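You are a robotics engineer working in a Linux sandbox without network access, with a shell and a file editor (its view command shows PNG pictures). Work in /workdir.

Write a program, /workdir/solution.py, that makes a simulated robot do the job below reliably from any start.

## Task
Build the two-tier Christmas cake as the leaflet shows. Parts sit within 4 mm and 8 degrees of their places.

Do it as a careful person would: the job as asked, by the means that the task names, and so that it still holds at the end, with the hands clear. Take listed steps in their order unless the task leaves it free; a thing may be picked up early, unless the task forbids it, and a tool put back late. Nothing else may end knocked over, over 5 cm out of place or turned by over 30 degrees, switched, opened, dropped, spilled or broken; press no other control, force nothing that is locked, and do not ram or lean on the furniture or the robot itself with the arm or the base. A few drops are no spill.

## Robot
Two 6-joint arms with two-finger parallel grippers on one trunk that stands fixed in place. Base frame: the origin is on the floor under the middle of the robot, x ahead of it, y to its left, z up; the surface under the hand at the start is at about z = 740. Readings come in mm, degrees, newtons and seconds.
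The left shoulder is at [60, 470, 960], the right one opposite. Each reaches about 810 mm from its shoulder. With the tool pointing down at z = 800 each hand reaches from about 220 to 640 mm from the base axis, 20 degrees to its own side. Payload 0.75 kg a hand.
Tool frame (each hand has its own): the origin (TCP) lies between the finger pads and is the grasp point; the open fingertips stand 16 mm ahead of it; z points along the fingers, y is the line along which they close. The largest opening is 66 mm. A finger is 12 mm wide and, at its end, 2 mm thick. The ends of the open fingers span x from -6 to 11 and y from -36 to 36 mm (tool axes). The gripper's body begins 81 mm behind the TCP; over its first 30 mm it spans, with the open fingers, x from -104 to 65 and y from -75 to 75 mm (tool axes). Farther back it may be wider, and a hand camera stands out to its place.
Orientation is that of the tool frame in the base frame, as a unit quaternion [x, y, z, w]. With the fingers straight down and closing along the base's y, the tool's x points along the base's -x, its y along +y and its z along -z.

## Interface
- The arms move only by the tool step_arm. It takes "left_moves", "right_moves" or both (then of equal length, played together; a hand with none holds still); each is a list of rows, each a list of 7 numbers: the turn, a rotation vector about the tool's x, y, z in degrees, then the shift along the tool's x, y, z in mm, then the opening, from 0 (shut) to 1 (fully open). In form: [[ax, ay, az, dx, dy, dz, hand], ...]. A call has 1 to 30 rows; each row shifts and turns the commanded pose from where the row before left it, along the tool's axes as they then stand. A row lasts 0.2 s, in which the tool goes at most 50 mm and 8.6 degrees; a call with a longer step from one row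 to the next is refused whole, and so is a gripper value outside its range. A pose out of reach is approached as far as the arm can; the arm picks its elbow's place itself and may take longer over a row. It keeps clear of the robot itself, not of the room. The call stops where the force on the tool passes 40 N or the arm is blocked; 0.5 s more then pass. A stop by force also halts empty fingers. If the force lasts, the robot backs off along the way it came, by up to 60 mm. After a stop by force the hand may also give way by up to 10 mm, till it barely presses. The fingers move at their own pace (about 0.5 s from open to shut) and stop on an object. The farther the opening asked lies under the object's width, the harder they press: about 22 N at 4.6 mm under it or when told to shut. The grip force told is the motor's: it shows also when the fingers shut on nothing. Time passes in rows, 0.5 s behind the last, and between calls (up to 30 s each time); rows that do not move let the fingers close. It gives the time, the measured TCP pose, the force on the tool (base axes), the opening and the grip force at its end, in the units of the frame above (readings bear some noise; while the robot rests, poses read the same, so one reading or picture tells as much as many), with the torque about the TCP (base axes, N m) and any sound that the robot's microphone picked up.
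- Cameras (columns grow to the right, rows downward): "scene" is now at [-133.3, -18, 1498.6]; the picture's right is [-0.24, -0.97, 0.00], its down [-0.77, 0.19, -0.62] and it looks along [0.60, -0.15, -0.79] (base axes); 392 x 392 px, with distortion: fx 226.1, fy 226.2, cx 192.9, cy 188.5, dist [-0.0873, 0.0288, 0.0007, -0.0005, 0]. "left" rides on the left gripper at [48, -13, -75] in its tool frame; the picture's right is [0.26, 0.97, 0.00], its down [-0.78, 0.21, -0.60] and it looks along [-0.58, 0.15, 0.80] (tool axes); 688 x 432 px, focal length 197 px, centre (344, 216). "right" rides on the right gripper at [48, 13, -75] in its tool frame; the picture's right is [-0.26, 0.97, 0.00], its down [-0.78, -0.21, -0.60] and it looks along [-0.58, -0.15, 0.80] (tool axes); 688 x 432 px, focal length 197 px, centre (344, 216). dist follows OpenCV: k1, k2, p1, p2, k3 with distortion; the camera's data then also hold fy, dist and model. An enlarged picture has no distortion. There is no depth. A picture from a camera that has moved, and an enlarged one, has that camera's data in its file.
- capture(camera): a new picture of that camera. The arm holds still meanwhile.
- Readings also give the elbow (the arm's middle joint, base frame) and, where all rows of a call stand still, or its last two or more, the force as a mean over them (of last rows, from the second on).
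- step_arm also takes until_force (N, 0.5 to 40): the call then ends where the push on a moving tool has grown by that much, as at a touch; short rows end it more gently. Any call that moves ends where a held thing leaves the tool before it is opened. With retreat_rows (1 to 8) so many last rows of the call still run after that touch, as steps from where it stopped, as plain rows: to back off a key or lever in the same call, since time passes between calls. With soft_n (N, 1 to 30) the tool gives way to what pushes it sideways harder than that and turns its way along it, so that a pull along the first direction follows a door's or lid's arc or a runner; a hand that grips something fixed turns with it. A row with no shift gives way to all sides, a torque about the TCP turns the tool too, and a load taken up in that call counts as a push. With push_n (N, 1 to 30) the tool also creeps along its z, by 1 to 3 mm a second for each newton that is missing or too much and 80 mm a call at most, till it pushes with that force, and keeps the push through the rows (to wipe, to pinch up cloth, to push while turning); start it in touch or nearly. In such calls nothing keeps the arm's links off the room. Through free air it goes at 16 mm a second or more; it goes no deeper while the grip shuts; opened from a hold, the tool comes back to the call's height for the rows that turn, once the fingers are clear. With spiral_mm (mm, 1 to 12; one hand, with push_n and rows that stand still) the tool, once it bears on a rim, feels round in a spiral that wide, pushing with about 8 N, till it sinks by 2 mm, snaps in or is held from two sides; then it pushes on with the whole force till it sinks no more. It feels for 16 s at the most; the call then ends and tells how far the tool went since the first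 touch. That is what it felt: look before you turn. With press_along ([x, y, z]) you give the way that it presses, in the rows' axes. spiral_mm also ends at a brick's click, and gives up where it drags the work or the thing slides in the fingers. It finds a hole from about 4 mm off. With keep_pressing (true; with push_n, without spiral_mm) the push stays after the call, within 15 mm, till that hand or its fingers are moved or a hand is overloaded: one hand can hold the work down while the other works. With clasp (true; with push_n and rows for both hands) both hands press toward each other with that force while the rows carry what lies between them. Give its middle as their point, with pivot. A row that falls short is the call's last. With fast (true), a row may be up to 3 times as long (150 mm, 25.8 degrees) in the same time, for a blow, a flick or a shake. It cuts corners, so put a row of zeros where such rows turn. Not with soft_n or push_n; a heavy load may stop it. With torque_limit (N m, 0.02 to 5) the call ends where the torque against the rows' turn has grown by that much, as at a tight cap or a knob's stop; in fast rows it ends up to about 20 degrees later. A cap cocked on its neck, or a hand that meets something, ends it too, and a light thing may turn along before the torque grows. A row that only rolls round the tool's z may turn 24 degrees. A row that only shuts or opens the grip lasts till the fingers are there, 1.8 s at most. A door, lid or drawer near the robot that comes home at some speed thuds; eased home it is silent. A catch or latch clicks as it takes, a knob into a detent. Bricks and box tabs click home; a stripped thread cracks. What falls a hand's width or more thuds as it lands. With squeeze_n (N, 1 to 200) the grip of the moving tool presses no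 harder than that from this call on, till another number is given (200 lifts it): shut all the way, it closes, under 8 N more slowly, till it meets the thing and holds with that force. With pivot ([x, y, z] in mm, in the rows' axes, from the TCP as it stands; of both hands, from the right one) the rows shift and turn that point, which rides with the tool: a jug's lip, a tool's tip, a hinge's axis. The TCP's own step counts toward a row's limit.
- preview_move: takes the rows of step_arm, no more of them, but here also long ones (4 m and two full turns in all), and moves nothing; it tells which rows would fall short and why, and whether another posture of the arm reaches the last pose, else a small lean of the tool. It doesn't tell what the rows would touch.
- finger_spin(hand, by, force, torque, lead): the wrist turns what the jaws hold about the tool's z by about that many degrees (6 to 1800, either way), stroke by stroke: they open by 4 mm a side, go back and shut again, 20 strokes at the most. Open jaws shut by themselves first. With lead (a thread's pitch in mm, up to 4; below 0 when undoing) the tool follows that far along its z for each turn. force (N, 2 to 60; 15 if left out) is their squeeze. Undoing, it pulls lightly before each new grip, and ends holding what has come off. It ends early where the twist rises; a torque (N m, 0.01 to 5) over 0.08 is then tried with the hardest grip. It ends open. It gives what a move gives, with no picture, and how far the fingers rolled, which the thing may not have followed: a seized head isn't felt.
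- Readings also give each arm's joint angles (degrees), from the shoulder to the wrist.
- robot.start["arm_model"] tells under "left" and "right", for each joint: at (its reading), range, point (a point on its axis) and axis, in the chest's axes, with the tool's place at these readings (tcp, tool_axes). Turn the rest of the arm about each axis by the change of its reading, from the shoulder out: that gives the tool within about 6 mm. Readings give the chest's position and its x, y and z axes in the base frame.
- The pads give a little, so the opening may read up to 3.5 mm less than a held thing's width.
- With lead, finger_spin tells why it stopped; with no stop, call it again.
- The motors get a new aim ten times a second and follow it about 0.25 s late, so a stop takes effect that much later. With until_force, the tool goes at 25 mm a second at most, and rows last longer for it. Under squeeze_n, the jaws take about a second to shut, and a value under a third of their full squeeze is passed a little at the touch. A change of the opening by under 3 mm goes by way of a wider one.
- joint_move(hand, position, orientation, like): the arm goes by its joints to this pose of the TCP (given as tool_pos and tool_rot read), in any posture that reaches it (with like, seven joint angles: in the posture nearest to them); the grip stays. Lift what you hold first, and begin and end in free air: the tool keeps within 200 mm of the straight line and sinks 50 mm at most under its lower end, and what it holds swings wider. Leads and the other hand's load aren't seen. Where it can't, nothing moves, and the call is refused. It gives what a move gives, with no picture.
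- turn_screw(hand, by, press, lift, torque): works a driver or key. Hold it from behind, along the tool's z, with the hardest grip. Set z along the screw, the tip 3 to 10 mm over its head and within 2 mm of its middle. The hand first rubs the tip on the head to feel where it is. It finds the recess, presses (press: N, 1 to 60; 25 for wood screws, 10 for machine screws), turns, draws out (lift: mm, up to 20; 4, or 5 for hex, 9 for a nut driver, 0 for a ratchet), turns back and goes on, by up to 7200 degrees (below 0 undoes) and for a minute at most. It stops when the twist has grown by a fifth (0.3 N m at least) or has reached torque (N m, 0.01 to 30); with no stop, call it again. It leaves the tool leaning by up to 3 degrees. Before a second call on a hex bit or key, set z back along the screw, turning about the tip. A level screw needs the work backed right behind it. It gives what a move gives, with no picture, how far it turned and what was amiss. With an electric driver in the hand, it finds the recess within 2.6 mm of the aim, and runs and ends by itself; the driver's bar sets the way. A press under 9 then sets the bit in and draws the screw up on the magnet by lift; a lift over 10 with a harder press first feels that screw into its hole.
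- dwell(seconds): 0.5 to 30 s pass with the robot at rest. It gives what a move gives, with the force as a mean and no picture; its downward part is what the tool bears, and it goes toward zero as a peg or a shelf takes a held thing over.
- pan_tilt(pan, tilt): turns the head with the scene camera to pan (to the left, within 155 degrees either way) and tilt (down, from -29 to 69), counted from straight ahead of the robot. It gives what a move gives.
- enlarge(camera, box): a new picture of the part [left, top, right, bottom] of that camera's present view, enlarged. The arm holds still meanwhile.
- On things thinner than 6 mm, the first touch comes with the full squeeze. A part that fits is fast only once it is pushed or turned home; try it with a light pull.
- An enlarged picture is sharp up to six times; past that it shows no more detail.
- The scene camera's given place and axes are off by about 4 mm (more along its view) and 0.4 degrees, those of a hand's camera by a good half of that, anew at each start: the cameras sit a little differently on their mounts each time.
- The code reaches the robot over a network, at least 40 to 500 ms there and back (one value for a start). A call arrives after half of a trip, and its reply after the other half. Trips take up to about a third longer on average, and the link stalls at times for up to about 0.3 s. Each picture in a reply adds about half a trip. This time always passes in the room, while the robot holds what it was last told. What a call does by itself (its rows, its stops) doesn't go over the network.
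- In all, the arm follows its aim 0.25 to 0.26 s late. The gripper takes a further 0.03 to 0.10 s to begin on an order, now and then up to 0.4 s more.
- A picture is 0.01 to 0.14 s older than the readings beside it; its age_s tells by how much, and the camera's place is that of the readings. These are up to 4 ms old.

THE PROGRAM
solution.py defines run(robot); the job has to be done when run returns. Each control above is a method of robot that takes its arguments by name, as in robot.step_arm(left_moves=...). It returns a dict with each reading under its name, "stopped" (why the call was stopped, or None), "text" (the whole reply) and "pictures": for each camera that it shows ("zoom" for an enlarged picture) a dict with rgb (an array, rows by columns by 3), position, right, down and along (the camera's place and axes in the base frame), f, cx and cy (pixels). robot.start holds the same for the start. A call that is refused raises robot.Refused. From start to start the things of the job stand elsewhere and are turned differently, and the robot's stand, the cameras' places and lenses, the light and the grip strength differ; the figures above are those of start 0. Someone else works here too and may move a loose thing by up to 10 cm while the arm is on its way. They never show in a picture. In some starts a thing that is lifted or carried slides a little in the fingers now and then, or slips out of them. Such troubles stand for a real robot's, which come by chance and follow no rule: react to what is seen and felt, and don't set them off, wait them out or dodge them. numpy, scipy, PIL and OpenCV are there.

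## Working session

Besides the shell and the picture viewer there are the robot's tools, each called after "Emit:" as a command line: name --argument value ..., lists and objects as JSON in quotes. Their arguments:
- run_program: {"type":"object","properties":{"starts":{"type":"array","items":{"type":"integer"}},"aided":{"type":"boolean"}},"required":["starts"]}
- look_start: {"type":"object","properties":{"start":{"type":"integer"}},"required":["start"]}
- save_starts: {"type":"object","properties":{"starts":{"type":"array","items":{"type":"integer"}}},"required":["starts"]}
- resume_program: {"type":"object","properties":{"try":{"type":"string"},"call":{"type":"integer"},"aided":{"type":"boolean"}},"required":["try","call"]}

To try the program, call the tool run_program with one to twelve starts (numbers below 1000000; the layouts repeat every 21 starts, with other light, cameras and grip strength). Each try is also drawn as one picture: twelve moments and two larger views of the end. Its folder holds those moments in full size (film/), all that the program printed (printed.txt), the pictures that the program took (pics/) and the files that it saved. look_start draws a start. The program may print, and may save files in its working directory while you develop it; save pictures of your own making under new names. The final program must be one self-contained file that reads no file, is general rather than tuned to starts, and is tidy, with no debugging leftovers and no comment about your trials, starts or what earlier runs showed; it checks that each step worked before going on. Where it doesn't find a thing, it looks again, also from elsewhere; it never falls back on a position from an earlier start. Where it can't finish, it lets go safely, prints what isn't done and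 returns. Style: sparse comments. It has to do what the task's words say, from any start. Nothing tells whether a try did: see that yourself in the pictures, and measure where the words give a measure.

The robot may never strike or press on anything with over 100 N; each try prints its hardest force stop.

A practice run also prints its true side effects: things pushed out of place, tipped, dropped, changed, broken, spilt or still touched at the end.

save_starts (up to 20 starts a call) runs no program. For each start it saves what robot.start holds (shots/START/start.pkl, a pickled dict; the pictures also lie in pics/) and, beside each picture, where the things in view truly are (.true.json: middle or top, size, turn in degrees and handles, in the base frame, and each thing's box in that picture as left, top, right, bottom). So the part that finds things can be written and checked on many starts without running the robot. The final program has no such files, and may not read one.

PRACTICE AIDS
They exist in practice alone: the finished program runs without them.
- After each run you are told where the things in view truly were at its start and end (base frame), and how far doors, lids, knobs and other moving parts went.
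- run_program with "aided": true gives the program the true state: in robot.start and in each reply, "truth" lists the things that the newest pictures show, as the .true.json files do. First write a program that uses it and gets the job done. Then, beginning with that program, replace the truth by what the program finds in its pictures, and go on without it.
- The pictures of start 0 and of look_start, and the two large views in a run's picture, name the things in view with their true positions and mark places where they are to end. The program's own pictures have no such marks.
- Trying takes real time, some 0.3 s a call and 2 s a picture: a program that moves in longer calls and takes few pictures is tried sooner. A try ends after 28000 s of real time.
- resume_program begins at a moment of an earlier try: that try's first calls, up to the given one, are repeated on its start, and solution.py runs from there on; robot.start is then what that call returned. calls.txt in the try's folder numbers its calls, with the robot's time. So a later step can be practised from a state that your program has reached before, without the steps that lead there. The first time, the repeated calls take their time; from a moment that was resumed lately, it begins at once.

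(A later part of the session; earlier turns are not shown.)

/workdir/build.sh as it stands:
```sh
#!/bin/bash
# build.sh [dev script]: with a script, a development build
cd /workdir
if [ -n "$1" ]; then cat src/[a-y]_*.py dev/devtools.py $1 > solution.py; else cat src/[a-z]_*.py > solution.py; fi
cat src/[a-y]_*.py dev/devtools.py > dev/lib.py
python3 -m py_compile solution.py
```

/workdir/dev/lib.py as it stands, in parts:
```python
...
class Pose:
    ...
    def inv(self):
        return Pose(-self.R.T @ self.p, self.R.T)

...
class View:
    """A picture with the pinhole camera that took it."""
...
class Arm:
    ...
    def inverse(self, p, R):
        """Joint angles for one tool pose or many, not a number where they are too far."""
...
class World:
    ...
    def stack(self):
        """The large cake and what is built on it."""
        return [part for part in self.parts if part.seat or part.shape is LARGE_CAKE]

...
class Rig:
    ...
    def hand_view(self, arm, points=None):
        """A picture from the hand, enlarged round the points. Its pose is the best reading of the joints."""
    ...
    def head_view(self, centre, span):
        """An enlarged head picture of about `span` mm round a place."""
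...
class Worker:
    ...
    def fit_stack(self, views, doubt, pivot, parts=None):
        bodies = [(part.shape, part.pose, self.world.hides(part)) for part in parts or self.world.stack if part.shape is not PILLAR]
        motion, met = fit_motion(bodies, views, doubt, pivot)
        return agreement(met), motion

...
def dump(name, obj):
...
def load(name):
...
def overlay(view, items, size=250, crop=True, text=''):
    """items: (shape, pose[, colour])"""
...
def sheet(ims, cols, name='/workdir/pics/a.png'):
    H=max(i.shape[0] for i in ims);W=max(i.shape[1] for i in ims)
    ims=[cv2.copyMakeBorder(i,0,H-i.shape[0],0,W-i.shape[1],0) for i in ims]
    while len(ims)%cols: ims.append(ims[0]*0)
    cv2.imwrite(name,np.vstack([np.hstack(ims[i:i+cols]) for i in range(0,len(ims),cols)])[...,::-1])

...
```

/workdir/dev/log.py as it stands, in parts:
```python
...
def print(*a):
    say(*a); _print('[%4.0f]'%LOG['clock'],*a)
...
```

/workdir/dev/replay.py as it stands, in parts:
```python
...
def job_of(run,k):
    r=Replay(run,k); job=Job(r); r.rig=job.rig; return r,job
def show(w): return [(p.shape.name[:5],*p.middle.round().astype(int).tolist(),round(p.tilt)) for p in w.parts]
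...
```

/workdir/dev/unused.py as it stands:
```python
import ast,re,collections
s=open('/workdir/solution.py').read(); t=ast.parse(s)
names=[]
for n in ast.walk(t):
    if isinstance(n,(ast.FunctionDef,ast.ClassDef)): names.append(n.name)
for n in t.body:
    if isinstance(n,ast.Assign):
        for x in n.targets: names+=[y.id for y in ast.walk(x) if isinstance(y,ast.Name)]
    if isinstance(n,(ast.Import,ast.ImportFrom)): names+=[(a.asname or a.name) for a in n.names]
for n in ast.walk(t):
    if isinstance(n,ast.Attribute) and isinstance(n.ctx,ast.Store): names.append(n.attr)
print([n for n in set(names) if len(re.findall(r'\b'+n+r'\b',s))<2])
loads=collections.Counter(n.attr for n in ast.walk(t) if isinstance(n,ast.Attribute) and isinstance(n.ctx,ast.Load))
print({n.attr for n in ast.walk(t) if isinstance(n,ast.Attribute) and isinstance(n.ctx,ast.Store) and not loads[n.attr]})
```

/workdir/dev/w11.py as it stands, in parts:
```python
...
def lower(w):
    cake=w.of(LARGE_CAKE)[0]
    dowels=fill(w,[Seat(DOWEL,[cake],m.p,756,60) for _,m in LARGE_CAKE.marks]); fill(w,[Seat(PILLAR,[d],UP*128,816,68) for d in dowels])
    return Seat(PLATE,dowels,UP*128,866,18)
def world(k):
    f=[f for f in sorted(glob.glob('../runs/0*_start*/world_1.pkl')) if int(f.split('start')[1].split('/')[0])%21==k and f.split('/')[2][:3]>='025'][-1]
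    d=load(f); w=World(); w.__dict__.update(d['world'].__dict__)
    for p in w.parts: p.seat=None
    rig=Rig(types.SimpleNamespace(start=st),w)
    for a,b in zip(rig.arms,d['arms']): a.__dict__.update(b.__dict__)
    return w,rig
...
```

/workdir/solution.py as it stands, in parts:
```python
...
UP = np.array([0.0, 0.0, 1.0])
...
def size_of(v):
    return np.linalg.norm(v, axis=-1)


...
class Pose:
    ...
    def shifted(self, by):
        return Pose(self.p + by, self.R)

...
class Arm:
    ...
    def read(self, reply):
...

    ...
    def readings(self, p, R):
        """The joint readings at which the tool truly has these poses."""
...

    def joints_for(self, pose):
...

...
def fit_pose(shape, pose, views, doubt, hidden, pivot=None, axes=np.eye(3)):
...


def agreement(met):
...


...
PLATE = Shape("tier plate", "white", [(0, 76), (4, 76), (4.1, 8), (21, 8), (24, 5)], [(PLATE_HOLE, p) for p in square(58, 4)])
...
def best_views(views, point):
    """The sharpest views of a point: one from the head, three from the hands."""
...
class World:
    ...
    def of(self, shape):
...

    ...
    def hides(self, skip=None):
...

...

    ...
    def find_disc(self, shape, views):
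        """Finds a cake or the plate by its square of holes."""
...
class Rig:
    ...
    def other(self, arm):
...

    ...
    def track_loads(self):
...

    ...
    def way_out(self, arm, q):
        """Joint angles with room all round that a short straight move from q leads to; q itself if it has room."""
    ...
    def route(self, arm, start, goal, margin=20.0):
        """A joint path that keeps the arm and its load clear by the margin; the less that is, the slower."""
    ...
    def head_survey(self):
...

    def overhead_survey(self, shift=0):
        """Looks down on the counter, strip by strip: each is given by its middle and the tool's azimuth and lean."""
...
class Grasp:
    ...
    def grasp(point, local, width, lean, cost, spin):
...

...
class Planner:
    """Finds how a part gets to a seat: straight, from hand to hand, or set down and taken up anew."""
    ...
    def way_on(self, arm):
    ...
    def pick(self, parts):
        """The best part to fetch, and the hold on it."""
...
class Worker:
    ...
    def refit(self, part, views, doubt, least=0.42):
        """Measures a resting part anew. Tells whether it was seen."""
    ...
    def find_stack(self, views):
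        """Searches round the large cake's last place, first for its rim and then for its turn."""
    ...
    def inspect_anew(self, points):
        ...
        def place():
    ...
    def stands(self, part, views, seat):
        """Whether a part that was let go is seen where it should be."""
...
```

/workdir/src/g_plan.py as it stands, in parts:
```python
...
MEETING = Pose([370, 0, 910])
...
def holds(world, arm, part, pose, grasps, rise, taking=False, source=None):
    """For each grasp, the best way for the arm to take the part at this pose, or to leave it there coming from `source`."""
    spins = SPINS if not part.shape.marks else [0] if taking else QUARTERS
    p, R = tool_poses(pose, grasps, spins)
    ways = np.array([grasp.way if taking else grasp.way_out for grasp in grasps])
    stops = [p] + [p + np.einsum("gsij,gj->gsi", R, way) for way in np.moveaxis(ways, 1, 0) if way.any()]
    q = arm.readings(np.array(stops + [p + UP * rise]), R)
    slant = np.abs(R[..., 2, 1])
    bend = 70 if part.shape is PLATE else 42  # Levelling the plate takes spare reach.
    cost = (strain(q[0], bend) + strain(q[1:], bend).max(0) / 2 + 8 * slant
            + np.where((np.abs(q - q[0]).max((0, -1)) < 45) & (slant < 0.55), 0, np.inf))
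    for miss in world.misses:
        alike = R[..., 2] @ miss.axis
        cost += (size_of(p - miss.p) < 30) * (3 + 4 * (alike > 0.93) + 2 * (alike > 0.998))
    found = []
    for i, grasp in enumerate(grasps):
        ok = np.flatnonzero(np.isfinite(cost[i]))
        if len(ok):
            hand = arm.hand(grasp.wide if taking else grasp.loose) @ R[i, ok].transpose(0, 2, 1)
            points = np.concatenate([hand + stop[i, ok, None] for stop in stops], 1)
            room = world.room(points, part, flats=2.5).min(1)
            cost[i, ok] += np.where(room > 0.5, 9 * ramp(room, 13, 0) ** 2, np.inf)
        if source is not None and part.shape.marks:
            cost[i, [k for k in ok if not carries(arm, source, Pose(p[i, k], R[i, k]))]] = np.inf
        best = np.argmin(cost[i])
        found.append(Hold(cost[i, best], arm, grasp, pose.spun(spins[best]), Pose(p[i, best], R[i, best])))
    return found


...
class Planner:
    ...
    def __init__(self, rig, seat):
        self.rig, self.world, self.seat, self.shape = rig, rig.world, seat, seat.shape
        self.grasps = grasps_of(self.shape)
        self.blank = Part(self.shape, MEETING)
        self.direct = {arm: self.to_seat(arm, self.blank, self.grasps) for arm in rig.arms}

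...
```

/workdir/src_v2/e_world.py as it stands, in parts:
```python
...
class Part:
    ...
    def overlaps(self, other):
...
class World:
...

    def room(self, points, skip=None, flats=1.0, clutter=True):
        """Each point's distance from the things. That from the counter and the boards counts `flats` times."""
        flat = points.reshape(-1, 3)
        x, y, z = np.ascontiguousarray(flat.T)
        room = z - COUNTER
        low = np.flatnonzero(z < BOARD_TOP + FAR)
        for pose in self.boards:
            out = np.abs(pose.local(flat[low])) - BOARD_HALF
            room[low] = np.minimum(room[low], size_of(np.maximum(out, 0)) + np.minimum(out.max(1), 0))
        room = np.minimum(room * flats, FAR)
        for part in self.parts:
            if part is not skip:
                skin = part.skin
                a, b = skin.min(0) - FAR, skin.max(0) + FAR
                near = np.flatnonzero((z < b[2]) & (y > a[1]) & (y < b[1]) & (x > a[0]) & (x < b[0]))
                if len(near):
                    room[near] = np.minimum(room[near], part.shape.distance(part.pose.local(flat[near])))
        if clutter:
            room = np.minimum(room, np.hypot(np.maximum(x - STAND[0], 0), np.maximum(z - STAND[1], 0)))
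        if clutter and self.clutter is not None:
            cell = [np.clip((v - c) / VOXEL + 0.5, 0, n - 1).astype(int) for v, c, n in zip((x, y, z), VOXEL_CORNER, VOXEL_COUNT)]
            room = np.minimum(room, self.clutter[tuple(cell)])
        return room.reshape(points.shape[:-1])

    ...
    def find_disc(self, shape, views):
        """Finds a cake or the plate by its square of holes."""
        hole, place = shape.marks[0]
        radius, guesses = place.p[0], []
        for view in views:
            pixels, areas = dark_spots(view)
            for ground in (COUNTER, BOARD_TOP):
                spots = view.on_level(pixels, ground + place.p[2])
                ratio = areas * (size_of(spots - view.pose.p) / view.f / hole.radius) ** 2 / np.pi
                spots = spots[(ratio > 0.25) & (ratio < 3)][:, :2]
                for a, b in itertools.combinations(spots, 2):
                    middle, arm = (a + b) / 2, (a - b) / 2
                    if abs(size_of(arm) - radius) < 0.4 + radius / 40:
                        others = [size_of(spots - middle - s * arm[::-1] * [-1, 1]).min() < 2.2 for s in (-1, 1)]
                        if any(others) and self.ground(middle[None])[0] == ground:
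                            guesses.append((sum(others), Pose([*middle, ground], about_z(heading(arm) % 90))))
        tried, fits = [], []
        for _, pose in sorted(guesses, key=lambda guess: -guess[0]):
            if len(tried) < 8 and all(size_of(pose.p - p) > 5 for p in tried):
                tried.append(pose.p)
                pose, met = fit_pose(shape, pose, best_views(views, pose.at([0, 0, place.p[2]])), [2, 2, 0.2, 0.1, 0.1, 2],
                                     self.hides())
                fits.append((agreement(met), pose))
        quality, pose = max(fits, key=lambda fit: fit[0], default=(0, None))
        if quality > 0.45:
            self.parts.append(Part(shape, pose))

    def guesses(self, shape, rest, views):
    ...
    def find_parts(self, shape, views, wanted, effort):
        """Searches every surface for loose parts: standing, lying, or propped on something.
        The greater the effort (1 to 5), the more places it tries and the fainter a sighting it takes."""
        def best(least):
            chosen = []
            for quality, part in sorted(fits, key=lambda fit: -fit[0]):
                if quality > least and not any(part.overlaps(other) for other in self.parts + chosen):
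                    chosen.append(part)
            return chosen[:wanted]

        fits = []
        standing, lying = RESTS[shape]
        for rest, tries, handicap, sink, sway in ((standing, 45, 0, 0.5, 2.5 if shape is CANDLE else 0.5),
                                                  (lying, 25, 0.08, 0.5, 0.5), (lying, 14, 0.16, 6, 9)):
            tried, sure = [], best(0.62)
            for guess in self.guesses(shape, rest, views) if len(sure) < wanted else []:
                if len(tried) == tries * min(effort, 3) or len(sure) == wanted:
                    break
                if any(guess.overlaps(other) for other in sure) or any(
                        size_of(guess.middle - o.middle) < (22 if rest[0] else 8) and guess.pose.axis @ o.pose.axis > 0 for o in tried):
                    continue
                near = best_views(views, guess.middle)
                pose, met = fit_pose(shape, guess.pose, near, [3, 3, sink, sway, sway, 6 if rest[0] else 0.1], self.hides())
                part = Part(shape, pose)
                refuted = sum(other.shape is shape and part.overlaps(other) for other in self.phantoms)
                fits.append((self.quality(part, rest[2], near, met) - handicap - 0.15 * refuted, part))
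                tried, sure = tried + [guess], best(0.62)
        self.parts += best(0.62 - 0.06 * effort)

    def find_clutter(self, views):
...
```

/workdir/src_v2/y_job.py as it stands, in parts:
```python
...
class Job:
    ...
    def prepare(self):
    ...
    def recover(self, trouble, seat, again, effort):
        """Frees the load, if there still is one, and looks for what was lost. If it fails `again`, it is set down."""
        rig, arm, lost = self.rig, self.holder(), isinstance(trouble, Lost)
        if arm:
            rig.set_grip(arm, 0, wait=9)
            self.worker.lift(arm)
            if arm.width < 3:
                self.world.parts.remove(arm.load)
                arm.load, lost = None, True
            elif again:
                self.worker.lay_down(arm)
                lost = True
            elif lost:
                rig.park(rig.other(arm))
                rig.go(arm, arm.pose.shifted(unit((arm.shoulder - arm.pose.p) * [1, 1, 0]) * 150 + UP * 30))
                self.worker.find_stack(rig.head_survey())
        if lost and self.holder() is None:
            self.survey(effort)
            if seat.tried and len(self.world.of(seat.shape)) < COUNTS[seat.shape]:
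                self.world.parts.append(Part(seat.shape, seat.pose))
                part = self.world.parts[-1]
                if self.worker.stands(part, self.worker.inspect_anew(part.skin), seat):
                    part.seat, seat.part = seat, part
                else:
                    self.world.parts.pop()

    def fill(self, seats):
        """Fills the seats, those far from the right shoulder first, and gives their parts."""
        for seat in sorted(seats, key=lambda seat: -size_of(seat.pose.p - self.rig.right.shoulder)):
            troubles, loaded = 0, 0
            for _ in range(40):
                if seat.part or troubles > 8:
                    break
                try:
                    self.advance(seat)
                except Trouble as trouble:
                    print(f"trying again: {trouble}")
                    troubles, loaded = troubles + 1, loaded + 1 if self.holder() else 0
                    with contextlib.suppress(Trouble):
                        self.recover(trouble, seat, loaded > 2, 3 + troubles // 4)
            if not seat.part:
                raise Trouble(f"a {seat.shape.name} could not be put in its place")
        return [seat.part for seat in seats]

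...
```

```bash
cd /workdir; sed -i 's/bend = 70 if part.shape is PLATE/bend = 58 if part.shape is PLATE/' src/g_plan.py; ./build.sh; cd dev; python w11.py 0,1,2,3,4,5,6,7,8,9,10,11,12,13,14,15,16,17,18,19,20 2>&1 | cut -c1-75; cp ../final_v2.py ../solution.py; cat replay.py; cat main.py; ls ../runs/031_start120/pics | wc -l
```

```text
 0 | r lean   0 c 0.0 (take 0.0 put 0.0) q2 [118, 65, 62] q4 [37, 74, 79] |
 1 | r lean  20 c 0.3 (take 0.0 put 0.0) q2 [107, 58, 55] q4 [34, 57, 62] |
 2 | r lean  20 c 0.3 (take 0.0 put 0.0) q2 [99, 74, 71] q4 [33, 50, 55] | 
 3 | r lean  20 c 0.3 (take 0.0 put 0.0) q2 [116, 64, 60] q4 [40, 62, 66] |
 4 | r lean   0 c 0.0 (take 0.0 put 0.0) q2 [90, 57, 53] q4 [52, 80, 85] | 
 5 | r lean  20 c 0.3 (take 0.0 put 0.0) q2 [113, 69, 66] q4 [29, 57, 62] |
 6 | r lean   0 c 0.1 (take 0.0 put 0.1) q2 [128, 52, 47] q4 [35, 83, 88] |
 7 | r lean   0 c 0.0 (take 0.0 put 0.0) q2 [94, 75, 71] q4 [48, 69, 74] | 
 8 | r lean  20 c 0.3 (take 0.0 put 0.0) q2 [131, 73, 70] q4 [28, 54, 59] |
 9 | r lean   0 c 0.3 (take 0.0 put 0.3) q2 [135, 48, 43] q4 [30, 83, 89] |
10 | r lean  30 c 1.0 (take 0.0 put 0.0) q2 [128, 59, 56] q4 [36, 45, 50] |
11 | r lean   0 c 0.0 (take 0.0 put 0.0) q2 [131, 61, 57] q4 [32, 77, 82] |
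12 | r lean   0 c 0.0 (take 0.0 put 0.0) q2 [111, 58, 54] q4 [42, 79, 85] |
13 | r lean   0 c 0.3 (take 0.0 put 0.3) q2 [89, 48, 43] q4 [53, 84, 89] | 
14 | r lean   0 c 0.0 (take 0.0 put 0.0) q2 [68, 61, 57] q4 [63, 78, 83] | 
15 | r lean  20 c 0.3 (take 0.0 put 0.0) q2 [111, 69, 66] q4 [31, 54, 59] |
16 | r lean  10 c 0.3 (take 0.0 put 0.0) q2 [129, 61, 57] q4 [29, 70, 75] |
17 | r lean   0 c 0.0 (take 0.0 put 0.0) q2 [104, 61, 57] q4 [45, 77, 83] |
18 | r lean   0 c 0.2 (take 0.0 put 0.2) q2 [90, 50, 45] q4 [50, 81, 87] | 
19 | r lean  20 c 0.3 (take 0.0 put 0.0) q2 [117, 61, 58] q4 [29, 63, 68] |
20 | r lean   0 c 0.1 (take 0.0 put 0.1) q2 [95, 53, 49] q4 [49, 81, 86] | 
from lib import *
import lib, glob, json, os, sys
class Done(Exception): pass
class Replay:
    class Refused(Exception): pass
    def __init__(s, run, k):
        s.start=pickle.load(open(f'/workdir/shots/{k}/start.pkl','rb'))
        s.files=sorted(glob.glob(f'/workdir/runs/{run}_start{k}/pics/*.json'),key=lambda f:int(os.path.basename(f).split('_')[0]))
        s.files=[f for f in s.files if not os.path.basename(f).startswith('000')]; s.rig=None; s.i=0; s.goal={}
    def reply(s):
        r={'stopped':None}
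        for a in s.rig.arms:
            q=s.goal.pop(a.name,None)
            q=a.aim-a.edges(a.aim).mean(0) if q is None else q
            r[a.name+'_joint angles']=np.insert(q-[0.04,-0.18,0.2,-0.1,0,0.1],2,0); r[a.name+'_gripper_width']=66.; r[a.name+'_force']=[0,0,0]
        return r
    def step_arm(s,**k): return s.reply()
    def pan_tilt(s,**k): return s.reply()
    def joint_move(s,hand,like,**k): s.goal[hand]=np.delete(like,2); return s.reply()
    def pic(s,key):
        f=s.files[s.i]; s.i+=1; d=json.load(open(f)); d['rgb']=cv2.imread(f[:-4]+'png')[...,::-1].copy()
        assert f.endswith(key+'.json'),(f,key)
        return {'pictures':{key:d}}
    def capture(s,camera): return s.pic(camera)
    def enlarge(s,camera,box): return s.pic('zoom')
def job_of(run,k):
    r=Replay(run,k); job=Job(r); r.rig=job.rig; return r,job
def show(w): return [(p.shape.name[:5],*p.middle.round().astype(int).tolist(),round(p.tilt)) for p in w.parts]
if __name__=='__main__':
    run,k=sys.argv[1],int(sys.argv[2]); r,job=job_of(run,k)
    _fc=World.find_clutter
    def fc(s,views):
        _fc(s,views); print('survey',job.surveys,len(s.parts),show(s)); dump(f'/workdir/dev/rp_{k}_{job.surveys}.pkl',dict(views=views,world=s,arms=job.rig.arms))
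    World.find_clutter=fc
    job.prepare(); print([(b.p.round(),heading(b.R[:,0]).round()) for b in job.world.boards], r.files[r.i])
class Counted:
    def __init__(self,robot): self.r=robot; self.start=robot.start; self.Refused=robot.Refused
    def __getattr__(self,name):
        def f(**a):
            LOG['calls']=LOG.get('calls',0)+1
            return getattr(self.r,name)(**a)
        return f
def checkpoint(job):
    rig=job.rig; n=LOG['calls']; say('CHECKPOINT',n,'seated',len(job.world.stack)-1)
    dump('ck_%04d.pkl'%n,dict(parts=[(p.shape,p.pose,bool(p.seat)) for p in job.world.parts],boards=job.world.boards,clutter=None if job.world.clutter is None else np.minimum(job.world.clutter,100).astype(np.int8),
        arms=[{k:v for k,v in a.__dict__.items() if k not in('load','grasp','last_run')} for a in rig.arms],head=packed(rig.head),fix=rig.head_fix,gains=rig.gains,calls=n))
_advance=Job.advance
def advance(self,seat):
    if LOG.get('resumed'):
        for p in self.world.parts:
            if p.seat is True and p.shape is seat.shape and size_of(p.pose.p-seat.pose.p)<8: p.seat,seat.part=seat,p; return
    if self.holder() is None: checkpoint(self)
    _advance(self,seat)
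Job.advance=advance
def run(robot):
    if STATE:
        import base64,zlib
        open('state.pkl','wb').write(zlib.decompress(base64.b64decode(STATE[0]))); d=load('state.pkl')
        robot=Counted(robot); robot.start={**STATE[1],**robot.start}
        job=Job(robot); w=job.world; rig=job.rig
        for s,pose,seated in d['parts']: w.parts.append(Part(s,pose)); w.parts[-1].seat=seated or None
        w.boards=d['boards']; w.clutter=None if d['clutter'] is None else d['clutter'].astype(float)
        for a,x in zip(rig.arms,d['arms']): a.__dict__.update(x)
        rig.head=d['head']; rig.head.rgb=cv2.imdecode(rig.head.rgb,1); rig.head_fix=d['fix']; rig.gains=d['gains']
        LOG.update(calls=d['calls'],on=True,world=w,resumed=True); job.prepare=lambda:None; job.surveys=1
    else: job=Job(Counted(robot))
    try: job.build()
    except Trouble as t: print('GAVE UP',t)
    job.stand_down(); job.report()
    print('seated',sum(bool(p.seat) for p in job.world.parts))
    say('end',[(p.shape.name,p.middle.round(1).tolist()) for p in job.world.stack])
1214
```

```bash
cd /workdir; ls runs/031_start120 | head; ls runs/031_start120/pics | tail -8; tail -5 runs/031_start120/calls.txt | cut -c1-200; cat dev/devtools.py | head -60; cat dev/sv.py; sed -n 1,60p src/d_shapes.py
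```

```text
calls.txt
film
film.png
pics
printed.txt
solution.py
991_zoom.json
991_zoom.png
992_zoom.json
992_zoom.png
998_zoom.json
998_zoom.png
999_zoom.json
999_zoom.png
986 1617.6 s enlarge
987 1617.7 s enlarge
988 1625.4 s step_arm
989 1627.9 s step_arm
990 1633.3 s step_arm


import pickle, time
np.set_printoptions(precision=2, suppress=True, linewidth=170)
def dump(name, obj):
    def plain(o):
        if isinstance(o, Shape): return {'__shape__': [k for k, v in globals().items() if v is o and k.isupper()][0]}
        if type(o).__name__ in ('Pose','View','Arm','Part','Grasp','World','Seat'):
            return {'__cls__': type(o).__name__, **{k: plain(v) for k, v in o.__dict__.items() if k not in ('robot','soft','rig','bright','seat','misses','phantoms')}}
        if isinstance(o, dict): return {k: plain(v) for k, v in o.items()}
        if isinstance(o, (list, tuple)): return [plain(v) for v in o]
        return o
    pickle.dump(plain(obj), open(name, 'wb'))
def load(name):
    def rich(o):
        if isinstance(o, dict) and '__shape__' in o: return globals()[o['__shape__']]
        if isinstance(o, dict) and '__cls__' in o:
            x = object.__new__(globals()[o['__cls__']]); x.__dict__.update({'gains':np.ones(3,np.float32)} if o['__cls__']=='View' else {}); x.__dict__.update({k: rich(v) for k, v in o.items() if k != '__cls__'}); return x
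        if isinstance(o, dict): return {k: rich(v) for k, v in o.items()}
        if isinstance(o, list): return [rich(v) for v in o]
        return o
    return rich(pickle.load(open(name, 'rb')))
def overlay(view, items, size=250, crop=True, text=''):
    """items: (shape, pose[, colour])"""
    P=[view.project(it[0].outline(it[1],view.pose.p)[0]) for it in items]
    h,w=view.rgb.shape[:2]
    if crop:
        a=np.concatenate(P); c=(a.min(0)+a.max(0))/2; r=np.ptp(a,axis=0).max()*0.65+6; s=size/(2*r); o=c-r; shape=(size,size)
    else: s=size/h; o=np.array([-.5,-.5]); shape=(int(w*s),size)
    im=cv2.warpAffine(view.rgb,np.array([[s,0,-o[0]*s],[0,s,-o[1]*s]]),shape,flags=cv2.INTER_CUBIC)
    for it,p in zip(items,P):
        for u in (p-o)*s:
            if np.abs(u).max()<5000: cv2.circle(im,(int(round(u[0])),int(round(u[1]))),1 if size>200 and crop else 0,it[2] if len(it)>2 else (255,0,255),-1)
    cv2.putText(im,text,(2,12),0,0.42,(0,255,255),1)
    return im
def sheet(ims, cols, name='/workdir/pics/a.png'):
    H=max(i.shape[0] for i in ims);W=max(i.shape[1] for i in ims)
    ims=[cv2.copyMakeBorder(i,0,H-i.shape[0],0,W-i.shape[1],0) for i in ims]
    while len(ims)%cols: ims.append(ims[0]*0)
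    cv2.imwrite(name,np.vstack([np.hstack(ims[i:i+cols]) for i in range(0,len(ims),cols)])[...,::-1])

_read=Arm.read
def read(self,reply):
    _read(self,reply); self.force=np.array(reply[self.name+"_force"])
Arm.read=read
from lib import *
import lib,sys,glob,os
from tr import truth
KS=sorted(int(os.path.basename(f)[:-4]) for f in glob.glob('/workdir/dev/sv/*.pkl'))
def get(k):
    d=load(f'/workdir/dev/sv/{k}.pkl')
    for v in d['views']+d['cal']: v.rgb=cv2.imdecode(v.rgb,1); v.open=cv2.imdecode(v.open,0)
    return d
def regain(d):
    for cam in ('scene','left','right'):
        v=[v for v in d['cal'] if v.camera==cam][0]; p=v.pose; v.pose=v.told
        g=white_balance(*v.flat(MAP_CORNER+100,(400,1200),COUNTER)); v.pose=p
        for o in d['views']+d['cal']:
            if o.camera==cam: o.gains=g


# ---------------------------------------------------------------- round shapes and their outlines in pictures

FAR = 30.0


class Shape:
    """A body of revolution. The profile lists (height, radius) from the foot up; marks are holes in it.
    One of several colours shows as its coats, each up to its own height."""

    def __init__(self, name, colour, profile, marks=(), coats=(), up_to=np.inf):
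        self.name, self.colour, self.marks, self.up_to = name, colour, marks, up_to
        self.pieces = [(coat, STILL) for coat in coats or [self]] + list(marks)
        self.profile = np.array(profile, float)
        self.length, self.radius = self.profile.max(0)
        self.corners = np.array([(profile[0][0], 0), *profile, (profile[-1][0], 0)], float)
        run = np.diff(self.corners, axis=0)
        self.normals = unit(np.c_[-run[:, 1], run[:, 0]])
        solid = np.zeros((int(2 * self.length + 4 * FAR) + 8, int(2 * self.radius + 2 * FAR) + 8), np.uint8)
        cv2.fillPoly(solid, [np.round(2 * (self.corners + [FAR, 0]))[:, ::-1].astype(np.int32)], 1)
        self.depths = (ndimage.distance_transform_edt(1 - solid) - np.maximum(ndimage.distance_transform_edt(solid) - 1, 0)) / 2
        self.skin = np.array([[r * np.cos(a), r * np.sin(a), h]
                              for p, o in zip(self.corners, self.corners[1:])
                              for h, r in np.linspace(p, o, int(size_of(o - p) / 14) + 2)[1:]
                              for a in np.linspace(0, 2 * np.pi, int(r / 2) + 2)[1:]])

    def radius_at(self, h):
        return np.interp(h, *self.profile.T, left=0, right=0)

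    def distance(self, local):
        rows = np.clip(2 * (local[..., 2] + FAR) + 0.5, 0, self.depths.shape[0] - 1).astype(int)
        cols = np.minimum(2 * np.hypot(local[..., 0], local[..., 1]) + 0.5, self.depths.shape[1] - 1).astype(int)
        return self.depths[rows, cols]

    def outline(self, pose, eye):
        """Points of the outline seen from the eye, with their outward normals."""
        e = pose.local(eye)
        far, spacing = np.hypot(e[0], e[1]), np.clip(self.radius / 5, 1.2, 6)
        lead = self.normals[:, 0] * (e[2] - self.corners[:-1, 0]) - self.normals[:, 1] * self.corners[:-1, 1]
        rows = []
        for i, (nh, nr) in enumerate(self.normals):
            a, b = self.corners[i:i + 2]
            if abs(lead[i]) < nr * far:
                count = round(size_of(b - a) / max(spacing, 2))
                for t, side in itertools.product((np.arange(count) + 0.5) / max(count, 1), (-1, 1)):
                    rows.append([[*(a + t * (b - a)), nh, nr, side * np.arccos(-lead[i] / (nr * far))]])
            if i and np.linalg.det(self.normals[i - 1:i + 1]) < 0:
                psi = np.linspace(0, 2 * np.pi, int(2 * np.pi * a[1] / spacing) + 4)[1:]
                facing = self.normals[i - 1:i + 1, 1] * far * np.cos(psi)[:, None] + lead[i - 1:i + 1]
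                rim = facing.prod(1) < 0
                normal = unit(np.abs(facing[rim, ::-1]) @ self.normals[i - 1:i + 1])
                rows.append(np.c_[np.tile(a, (rim.sum(), 1)), normal, psi[rim]])
        h, r, nh, nr, psi = np.concatenate(rows).T
        psi = psi + np.arctan2(e[1], e[0])
        points = np.c_[r * np.cos(psi), r * np.sin(psi), h]
        normals = np.c_[nr * np.cos(psi), nr * np.sin(psi), nh]
        probe = (points + 0.8 * normals)[:, None] + unit(points - e)[:, None] * np.linspace(-50, 50, 51)[:, None]
        clear = (np.hypot(probe[..., 0], probe[..., 1]) >= self.radius_at(probe[..., 2])).all(1) & (h <= self.up_to)
        return pose.at(points[clear]), normals[clear] @ pose.R.T
```

```bash
cd /workdir; python - <<'P'
def edit(p,a,b):
    s=open(p).read(); assert s.count(a)==1,a
    open(p,'w').write(s.replace(a,b))
edit('src/e_world.py','''    def room(self, points, skip=None''','''    def refuted(self, part):
        """How much it counts against a sighting that closer looks found nothing there."""
        return 0.15 * sum(other.shape is part.shape and part.overlaps(other) for other in self.phantoms)

    def room(self, points, skip=None''')
edit('src/e_world.py','''                fits.append((agreement(met), pose))
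        quality, pose = max(fits, key=lambda fit: fit[0], default=(0, None))
        if quality > 0.45:
            self.parts.append(Part(shape, pose))
''','''                part = Part(shape, pose)
                fits.append((agreement(met) - self.refuted(part), part))
        quality, part = max(fits, key=lambda fit: fit[0], default=(0, None))
        if quality > 0.5:
            self.parts.append(part)
''')
edit('src/e_world.py','''                refuted = sum(other.shape is shape and part.overlaps(other) for other in self.phantoms)
                fits.append((self.quality(part, rest[2], near, met) - handicap - 0.15 * refuted, part))
''','''                fits.append((self.quality(part, rest[2], near, met) - handicap - self.refuted(part), part))
''')
edit('src/y_job.py','''                self.world.parts.append(Part(seat.shape, seat.pose))
                part = self.world.parts[-1]
                if self.worker.stands(part, self.worker.inspect_anew(part.skin), seat):
                    part.seat, seat.part = seat, part
                else:
                    self.world.parts.pop()
''','''                self.search_seat(seat)

    def search_seat(self, seat):
        """A part that is missed may be on its seat after all, or rest on top of what it should have slid onto."""
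        part = Part(seat.shape, seat.pose.shifted(UP * seat.entry * bool(seat.shape.marks)))
        self.world.parts.append(part)
        views = self.worker.inspect_anew(part.skin)
        if part.shape.marks and self.worker.refit(part, views, [6, 6, 1, 1, 1, 5], 0.65):
            return
        part.pose = seat.pose
        if self.worker.stands(part, views, seat):
            part.seat, seat.part = seat, part
        else:
            self.world.parts.remove(part)
''')
P
./build.sh; cp final_v2.py solution.py; ls shots/120 2>/dev/null; grep -n -E "step_arm|joint_move|enlarge|capture" runs/031_start120/calls.txt | tail -70 | awk '{printf "%s:%s ", $1,$4} END{print ""}' | cut -c1-2000
```

```text
921:921:enlarge 922:922:enlarge 923:923:step_arm 924:924:enlarge 925:925:enlarge 926:926:step_arm 927:927:enlarge 928:928:enlarge 929:929:step_arm 930:930:enlarge 931:931:enlarge 932:932:step_arm 933:933:enlarge 934:934:enlarge 935:935:step_arm 936:936:enlarge 937:937:enlarge 938:938:step_arm 939:939:step_arm 940:940:step_arm 941:941:step_arm 942:942:enlarge 943:943:enlarge 944:944:enlarge 945:945:step_arm 946:946:step_arm 947:947:step_arm 948:948:step_arm 949:949:enlarge 950:950:enlarge 951:951:step_arm 952:952:enlarge 953:953:enlarge 954:954:enlarge 955:955:enlarge 956:956:enlarge 957:957:enlarge 958:958:enlarge 959:959:enlarge 960:960:step_arm 961:961:enlarge 962:962:enlarge 963:963:step_arm 964:964:enlarge 965:965:enlarge 966:966:step_arm 967:967:enlarge 968:968:enlarge 969:969:step_arm 970:970:enlarge 971:971:enlarge 972:972:step_arm 973:973:enlarge 974:974:enlarge 975:975:step_arm 976:976:enlarge 977:977:enlarge 978:978:step_arm 979:979:enlarge 980:980:enlarge 981:981:step_arm 982:982:step_arm 983:983:step_arm 984:984:step_arm 985:985:enlarge 986:986:enlarge 987:987:enlarge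 988:988:step_arm 989:989:step_arm 990:990:step_arm 
```

Emit:
save_starts --starts '[120]'

```text
shots/120: start.pkl, pics/000_scene.true.json, pics/000_right.true.json, pics/000_left.true.json
```

```bash
cd /workdir; python - <<'P'
import re
p='src/y_job.py'; s=open(p).read()
a=s.index('    def search_seat'); b=s.index('    def fill(')
s=s[:a]+'''    def search_seat(self, seat):
        """A part that is missed may be on its seat after all; a wide one may rest on what it should have slid onto."""
        part, rise = Part(seat.shape, seat.pose), UP * seat.entry * bool(seat.shape.marks)
        self.world.parts.append(part)
        views = self.worker.inspect_anew(np.concatenate([part.skin, part.skin + rise]))
        if self.worker.stands(part, views, seat):
            part.seat, seat.part = seat, part
            return
        part.pose = seat.pose.shifted(rise)
        if not (rise.any() and self.worker.refit(part, views, [6, 6, 1, 1, 1, 5], 0.65)):
            self.world.parts.remove(part)

'''+s[b:]
open(p,'w').write(s)
P
./build.sh; cp final_v2.py solution.py; cd dev; cat > w12.py <<'P'
from replay import *
from w11 import lower
r,job=job_of('031',120); job.prepare(); w=job.world; rig=job.rig
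print(show(w)); seat=lower(w); w.parts.remove(w.of(PLATE)[0])
idx=[i for i,f in enumerate(r.files) if os.path.basename(f).startswith(('952_','953_'))]
print([os.path.basename(f) for f in r.files[idx[0]-3:idx[0]+26]])
first=[i for i,f in enumerate(r.files) if int(os.path.basename(f).split('_')[0])>=952][0]
for off in (0,1):
  for k in range(3):
    r.i=first+off
    try:
        views=rig.head_survey()+rig.overhead_survey(25*k)
    except Exception as e: print(off,k,e); continue
    bad=np.mean([size_of(v.pose.p-v.told.p) for v in views[8:]]); print(off,k,'mean shift',bad)
    if bad<12:
        dump('rp_120_last.pkl',dict(views=views,world=w,arms=rig.arms))
        job.worker.find_stack(views)
        for rise in (0,18):
            part=Part(PLATE,seat.pose.shifted(UP*rise)); w.parts.append(part)
            near=best_views(views,part.middle)
            pose,met=fit_pose(PLATE,part.pose,near,[6,6,1,1,1,5] if rise else [2,2,.7,3,3,2],w.hides(part)); print(rise,pose.p,met,agreement(met))
            w.parts.remove(part)
        _a=lib.agreement
        def ag(m): x=_a(m); print('   disc',round(x,2)); return x
        lib.agreement=ag; w.find_disc(PLATE,views); lib.agreement=_a; print(show(w)[-1])
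        sys.exit()
P
timeout 500 python w12.py 2>&1 | cut -c1-900
```

```text
[('large', 512, -108, 778, 0), ('tier ', 489, -419, 770, 0), ('small', 319, -135, 765, 0), ('dowel', 544, 212, 807, 0), ('dowel', 545, 56, 807, 0), ('dowel', 545, 108, 807, 0), ('dowel', 545, 160, 807, 0), ('candl', 332, 211, 776, 3), ('candl', 332, 159, 776, 3), ('candl', 335, 109, 776, 3), ('candl', 334, 54, 776, 2), ('fir', 508, 174, 780, 0), ('fir', 288, -42, 762, 0), ('fir', 454, 266, 762, 0), ('fir', 253, 150, 748, 109), ('pilla', 422, 209, 783, 0), ('pilla', 315, 283, 765, 0), ('pilla', 475, 56, 783, 0), ('pilla', 379, 125, 783, 0)]
['944_zoom.json', '946_zoom.json', '947_zoom.json', '953_zoom.json', '954_zoom.json', '955_zoom.json', '961_zoom.json', '962_zoom.json', '964_zoom.json', '965_zoom.json', '966_zoom.json', '967_zoom.json', '968_zoom.json', '969_zoom.json', '970_zoom.json', '971_zoom.json', '973_zoom.json', '974_zoom.json', '976_zoom.json', '977_zoom.json', '979_zoom.json', '980_zoom.json', '982_zoom.json', '983_zoom.json', '985_zoom.json', '986_zoom.json', '988_zoom.json', '989_zoom.json', '991_zoom.json']
0 0 mean shift 773.1945466914166
0 1 mean shift 777.111546314282
0 2 mean shift 782.1247665028202
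1 0 mean shift 363.7865435801967
1 1 mean shift 358.64072046926793
1 2 mean shift 357.3060630304471
```

```bash
cd /workdir/dev; python - <<'P'
s=open('w12.py').read()
a=s.index('idx=['); b=s.index('for off in')
s=s[:a]+'''hi=[json.load(open(f))['position'][2]>1400 for f in r.files]
first=max(i for i in range(len(hi)-22) if all(hi[i:i+8]) and not any(hi[i+8:i+22])); print(r.files[first])
'''+s[b:].replace('(0,1)','(0,)')
open('w12.py','w').write(s)
P
timeout 500 python w12.py 2>&1 | tail -n +2 | cut -c1-300
```

```text
/workdir/runs/031_start120/pics/1008_zoom.json
0 0 mean shift 4.020547196791119
0 [ 509.11 -106.83  865.84] [0.19 0.08 0.06] 0.11132227024907855
18 [ 513.86 -106.53  884.86] [0.68 0.85 0.82] 0.7813720093988722
('pilla', 557, -144, 841, 0)
```

```bash
cd /workdir/dev; cat > w13.py <<'P'
from replay import *
from w11 import lower
r,job=job_of('031',120); job.prepare(); w=job.world; rig=job.rig; wk=job.worker
seat=lower(w); w.parts.remove(w.of(PLATE)[0])
hi=[json.load(open(f))['position'][2]>1400 for f in r.files]
firsts=[i for i in range(len(hi)-22) if all(hi[i:i+8]) and not any(hi[i+8:i+22])]
ims=[]
for first in firsts[-3:]:
    print([os.path.basename(f) for f in r.files[first+22:first+27]])
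    views=[]
    for arm in (rig.right,rig.left):
        r.i=first+22+len(views); d=json.load(open(r.files[r.i])); v=View({**d,'rgb':np.zeros((4,4,3),np.uint8)},arm.name); t=v.told*arm.mount.inv(); arm.q=arm.inverse(t.p,t.R)
    r.i=first+22
    views=[rig.hand_view(a,seat.pose.p[None]) for a in (rig.right,rig.left)]+[rig.head_view(seat.pose.p,200)]
    print([size_of(v.pose.p-v.told.p).round() for v in views])
    for rise in (None,0,18):
        part=Part(PLATE,seat.pose.shifted(UP*(rise or 0)))
        if rise is not None: w.parts.append(part)
        m=w.stack[0].middle
        print(' rise',rise,'stack',[round(wk.fit_stack(views,d,m)[0],2) for d in ([0.3,0.3,0.1,0.05,0.05,0.2],[2.5,2.5,.2,.05,.05,2],[8,8,.2,.05,.05,5])],end=' ')
        if rise is not None:
            pose,met=fit_pose(PLATE,part.pose,views,[6,6,1,1,1,5] if rise else [2,2,.7,3,3,2],w.hides(part)); print(pose.p,met,agreement(met),end='')
            w.parts.remove(part)
        print()
    ims+=[overlay(v,[(p.shape,p.pose) for p in w.stack],330,False) for v in views]
sheet(ims[-3:],3)
P
timeout 500 python w13.py 2>&1 | cut -c1-300
```

```text
/workdir/dev/lib.py:1091: RuntimeWarning: invalid value encountered in cast
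  box = np.round([*(middle - half), *(middle + half)]).astype(int).tolist()
['953_zoom.json', '954_zoom.json', '955_zoom.json', '961_zoom.json', '962_zoom.json']
[np.float64(6.0), np.float64(nan), np.float64(6.0)]
 rise None stack [np.float64(0.23), np.float64(0.23), np.float64(0.23)] 
 rise 0 stack [np.float64(0.24), np.float64(0.24), np.float64(0.24)] [ 509.97 -109.74  866.04] [0.16  nan 0.2 ] 0.1770012454746126
 rise 18 stack [np.float64(0.66), np.float64(0.67), np.float64(0.67)] [ 514.41 -106.82  884.71] [0.8 nan 0.4] 0.6024903220207587
['998_zoom.json', '999_zoom.json', '1000_zoom.json', '1005_zoom.json', '1006_zoom.json']
[np.float64(6.0), np.float64(nan), np.float64(6.0)]
 rise None stack [np.float64(0.23), np.float64(0.24), np.float64(0.24)] 
 rise 0 stack [np.float64(0.25), np.float64(0.25), np.float64(0.25)] [ 510.42 -111.02  865.91] [0.15  nan 0.12] 0.13370941462581812
 rise 18 stack [np.float64(0.62), np.float64(0.64), np.float64(0.65)] [ 514.52 -106.82  884.47] [0.81  nan 0.44] 0.6230246832696155
['1042_zoom.json', '1043_zoom.json', '1044_zoom.json']
[np.float64(6.0), np.float64(nan), np.float64(6.0)]
 rise None stack [np.float64(0.23), np.float64(0.22), np.float64(0.23)] 
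 rise 0 stack [np.float64(0.24), np.float64(0.24), np.float64(0.26)] [ 512.42 -110.61  865.81] [0.28  nan 0.14] 0.20972624528775863
 rise 18 stack [np.float64(0.67), np.float64(0.67), np.float64(0.66)] [ 514.33 -106.85  884.73] [0.82  nan 0.4 ] 0.6096160574317112
```

```bash
cd /workdir; python - <<'P'
p='src/y_job.py'; s=open(p).read()
a=s.index('    def search_seat'); b=s.index('    def fill(')
s=s[:a]+'''    def search_seat(self, seat):
        """A part that is missed may be on its seat after all; a wide one may rest on what it should have slid onto."""
        for rise in (0, seat.entry) if seat.shape.marks else (0,):
            part = Part(seat.shape, seat.pose.shifted(UP * rise))
            self.world.parts.append(part)
            with contextlib.suppress(Trouble):
                views = self.worker.inspect_anew(part.skin)
                if rise and self.worker.refit(part, views, [6, 6, 1, 1, 1, 5], 0.55):
                    return
                if not rise and self.worker.stands(part, views, seat):
                    part.seat, seat.part = seat, part
                    return
            self.world.parts.remove(part)

'''+s[b:]
open(p,'w').write(s)
P
./build.sh; cp final_v2.py solution.py; cd dev; for n in 953 954 955 961 962; do python -c "
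import json;d=json.load(open('/workdir/runs/031_start120/pics/${n}_zoom.json'));print($n,d['position'],round(d['f']))"; done; cat > w14.py <<'P'
from replay import *
from w11 import lower
r,job=job_of('031',120); job.prepare(); w=job.world; rig=job.rig; wk=job.worker
seat=lower(w); w.parts.remove(w.of(PLATE)[0])
views=load('rp_120_last.pkl')['views']
part=Part(PLATE,seat.pose.shifted(UP*18)); w.parts.append(part); print(wk.refit(part,best_views(views,part.middle),[6,6,1,1,1,5],0.55),part.pose.p)
P=Planner(rig,seat); c,p,h=P.pick(w.of(PLATE)); print(c,h.arm.name,h.arm.readings(h.tool.p,h.tool.R), h.grasp.pose.axis)
h.arm.load,h.arm.grasp=part,h.grasp; h.arm.q=h.arm.readings(h.tool.p,h.tool.R); rig.track_loads()
skin=part.skin; print('lift',next((x for x in range(15,110,5) if w.room(skin+UP*x,part,clutter=False).min()>1),15))
t=h.tool.shifted(UP*28); h.arm.q=h.arm.readings(t.p,t.R); rig.track_loads(); way=P.way_on(h.arm); print(way.cost,way.kind)
q=h.arm.joints_for(way.hold.tool.shifted(UP*32)); a,b=rig.way_out(h.arm,h.arm.q),rig.way_out(h.arm,q); print([rig.route(h.arm,a,b,m) is not None for m in (20,13,8)])
P
timeout 500 python w14.py 2>&1 | cut -c1-300
```

```text
953 [528.2, -296.6, 946.9] 404
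954 [332.8, -73.1, 945.2] 393
955 [-129.8, -9.4, 1501.1] 1173
961 [461.1, -25.1, 964.3] 218
962 [-129.8, -9.4, 1501.1] 1173
True [ 513.86 -106.53  884.86]
Traceback (most recent call last):
  File "/workdir/dev/w14.py", line 7, in <module>
    P=Planner(rig,seat); c,p,h=P.pick(w.of(PLATE)); print(c,h.arm.name,h.arm.readings(h.tool.p,h.tool.R), h.grasp.pose.axis)
                                                            ^^^^^
AttributeError: 'NoneType' object has no attribute 'arm'
```

```bash
cd /workdir; python - <<'P'
def edit(p,a,b):
    s=open(p).read(); assert s.count(a)==1,a
    open(p,'w').write(s.replace(a,b))
edit('src/g_plan.py','''        self.blank = Part(self.shape, MEETING)
''','''        place = Part(self.shape, seat.pose)
        self.blank = next(filter(place.overlaps, self.world.of(self.shape)), place)  # Stands for the part; it is no obstacle.
''')
P
grep -n "blank" src/*.py | cut -c1-170; ./build.sh; cp final_v2.py solution.py; cd dev; timeout 500 python w14.py 2>&1 | cut -c1-300; sed -i 's/r.i=first+22+len(views); d=/r.i=first+22+(arm is rig.left); d=/' w13.py; timeout 500 python w13.py 2>&1 | cut -c1-200
```

```text
src/g_plan.py:167:        self.blank = next(filter(place.overlaps, self.world.of(self.shape)), place)  # Stands for the part; it is no obstacle.
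src/g_plan.py:168:        self.direct = {arm: self.to_seat(arm, self.blank, self.grasps) for arm in rig.arms}
src/g_plan.py:192:                        for take, put in zip(self.takes(arm, self.blank, pose), self.direct[arm])), default=np.inf)
src/g_plan.py:250:        return self.ways(arm, self.blank, [grasp], [Hold()])[0].cost
True [ 513.86 -106.53  884.86]
0.30101715729705825 right [ 43.21  37.83  64.31 -15.73  61.    51.29] [-0.34  0.   -0.94]
lift 15
0.0 seat
[True, True, True]
['953_zoom.json', '954_zoom.json', '955_zoom.json', '961_zoom.json', '962_zoom.json']
[np.float64(6.0), np.float64(6.0), np.float64(6.0)]
 rise None stack [np.float64(0.3), np.float64(0.3), np.float64(0.3)] 
 rise 0 stack [np.float64(0.32), np.float64(0.32), np.float64(0.31)] [ 511.5  -108.78  865.55] [0.2  0.16 0.06] 0.1414021841030982
 rise 18 stack [np.float64(0.84), np.float64(0.85), np.float64(0.85)] [ 514.28 -106.81  884.49] [0.79 0.61 0.72] 0.7076702902197907
['998_zoom.json', '999_zoom.json', '1000_zoom.json', '1005_zoom.json', '1006_zoom.json']
[np.float64(6.0), np.float64(6.0), np.float64(6.0)]
 rise None stack [np.float64(0.3), np.float64(0.3), np.float64(0.3)] 
 rise 0 stack [np.float64(0.33), np.float64(0.32), np.float64(0.32)] [ 510.68 -108.11  865.61] [0.17 0.15 0.08] 0.1329098725734916
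 rise 18 stack [np.float64(0.85), np.float64(0.84), np.float64(0.83)] [ 514.44 -106.75  884.28] [0.82 0.56 0.74] 0.705050044354334
['1042_zoom.json', '1043_zoom.json', '1044_zoom.json']
[np.float64(6.0), np.float64(6.0), np.float64(6.0)]
 rise None stack [np.float64(0.3), np.float64(0.3), np.float64(0.3)] 
 rise 0 stack [np.float64(0.33), np.float64(0.32), np.float64(0.32)] [ 510.26 -108.91  865.76] [0.13 0.17 0.06] 0.1183148445114202
 rise 18 stack [np.float64(0.86), np.float64(0.85), np.float64(0.84)] [ 514.37 -106.66  884.52] [0.81 0.53 0.7 ] 0.6832593446149847
```

```bash
cd /workdir; sed -i 's/        if quality > 0.5:\n            self.parts.append(part)/X/' src/e_world.py; python - <<'P'
p='src/e_world.py'; s=open(p).read()
a='''        if quality > 0.5:
            self.parts.append(part)
'''
assert s.count(a)==1
open(p,'w').write(s.replace(a,a.replace('0.5','0.45')))
P
./build.sh; python dev/unused.py; diff final_v2.py solution.py; awk 'length>135' solution.py | wc -l; cd dev; (timeout 280 python fake.py 15 | tail -5) & (timeout 280 python w5.py 3,15,20 2>&1 | tail -5 | cut -c1-200); wait
```

```text
['__mul__']
set()
685a686,689
>     def refuted(self, part):
>         """How much it counts against a sighting that closer looks found nothing there."""
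>         return 0.15 * sum(other.shape is part.shape and part.overlaps(other) for other in self.phantoms)
> 
776,777c780,782
<                 fits.append((agreement(met), pose))
<         quality, pose = max(fits, key=lambda fit: fit[0], default=(0, None))
---
>                 part = Part(shape, pose)
>                 fits.append((agreement(met) - self.refuted(part), part))
>         quality, part = max(fits, key=lambda fit: fit[0], default=(0, None))
779c784
<             self.parts.append(Part(shape, pose))
---
>             self.parts.append(part)
832,833c837
<                 refuted = sum(other.shape is shape and part.overlaps(other) for other in self.phantoms)
<                 fits.append((self.quality(part, rest[2], near, met) - handicap - 0.15 * refuted, part))
---
>                 fits.append((self.quality(part, rest[2], near, met) - handicap - self.refuted(part), part))
1229,1231c1233,1235
< def strain(q):
<     """A cost of postures near the joints' ends and singular places; infinite beyond."""
<     cost = (2 * ramp(q[..., 4], 28, 3) ** 2 + ramp(q[..., 4], 105, 123) + 8 * ramp(q[..., 2], 42, 17) ** 3
---
> def strain(q, bend=42):
>     """A cost of postures near the joints' ends and singular places, or with the elbow bent less than `bend`; infinite beyond."""
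>     cost = (2 * ramp(q[..., 4], 28, 3) ** 2 + ramp(q[..., 4], 105, 123) + 8 * ramp(q[..., 2], bend, 17) ** 3
1284c1288,1289
<     cost = (strain(q[0]) + strain(q[1:]).max(0) / 2 + 8 * slant
---
>     bend = 58 if part.shape is PLATE else 42  # Levelling the plate takes spare reach.
>     cost = (strain(q[0], bend) + strain(q[1:], bend).max(0) / 2 + 8 * slant
1331c1336,1337
<         self.blank = Part(self.shape, MEETING)
---
>         place = Part(self.shape, seat.pose)
>         self.blank = next(filter(place.overlaps, self.world.of(self.shape)), place)  # Stands for the part; it is no obstacle.
1853,1855c1859,1870
<                 self.world.parts.append(Part(seat.shape, seat.pose))
<                 part = self.world.parts[-1]
<                 if self.worker.stands(part, self.worker.inspect_anew(part.skin), seat):
---
>                 self.search_seat(seat)
> 
>     def search_seat(self, seat):
>         """A part that is missed may be on its seat after all; a wide one may rest on what it should have slid onto."""
>         for rise in (0, seat.entry) if seat.shape.marks else (0,):
>             part = Part(seat.shape, seat.pose.shifted(UP * rise))
>             self.world.parts.append(part)
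>             with contextlib.suppress(Trouble):
>                 views = self.worker.inspect_anew(part.skin)
>                 if rise and self.worker.refit(part, views, [6, 6, 1, 1, 1, 5], 0.55):
>                     return
>                 if not rise and self.worker.stands(part, views, seat):
1857,1858c1872,1873
<                 else:
<                     self.world.parts.pop()
---
>                     return
>             self.world.parts.remove(part)
3
    d=load(f'/workdir/dev/sv/{k}.pkl')
  File "/workdir/dev/lib.py", line 1957, in load
    return rich(pickle.load(open(name, 'rb')))
                            ~~~~^^^^^^^^^^^^
FileNotFoundError: [Errno 2] No such file or directory: '/workdir/dev/sv/3.pkl'
the cake is built
15 calls 331 pics 471 t 1206 cpu 84
```

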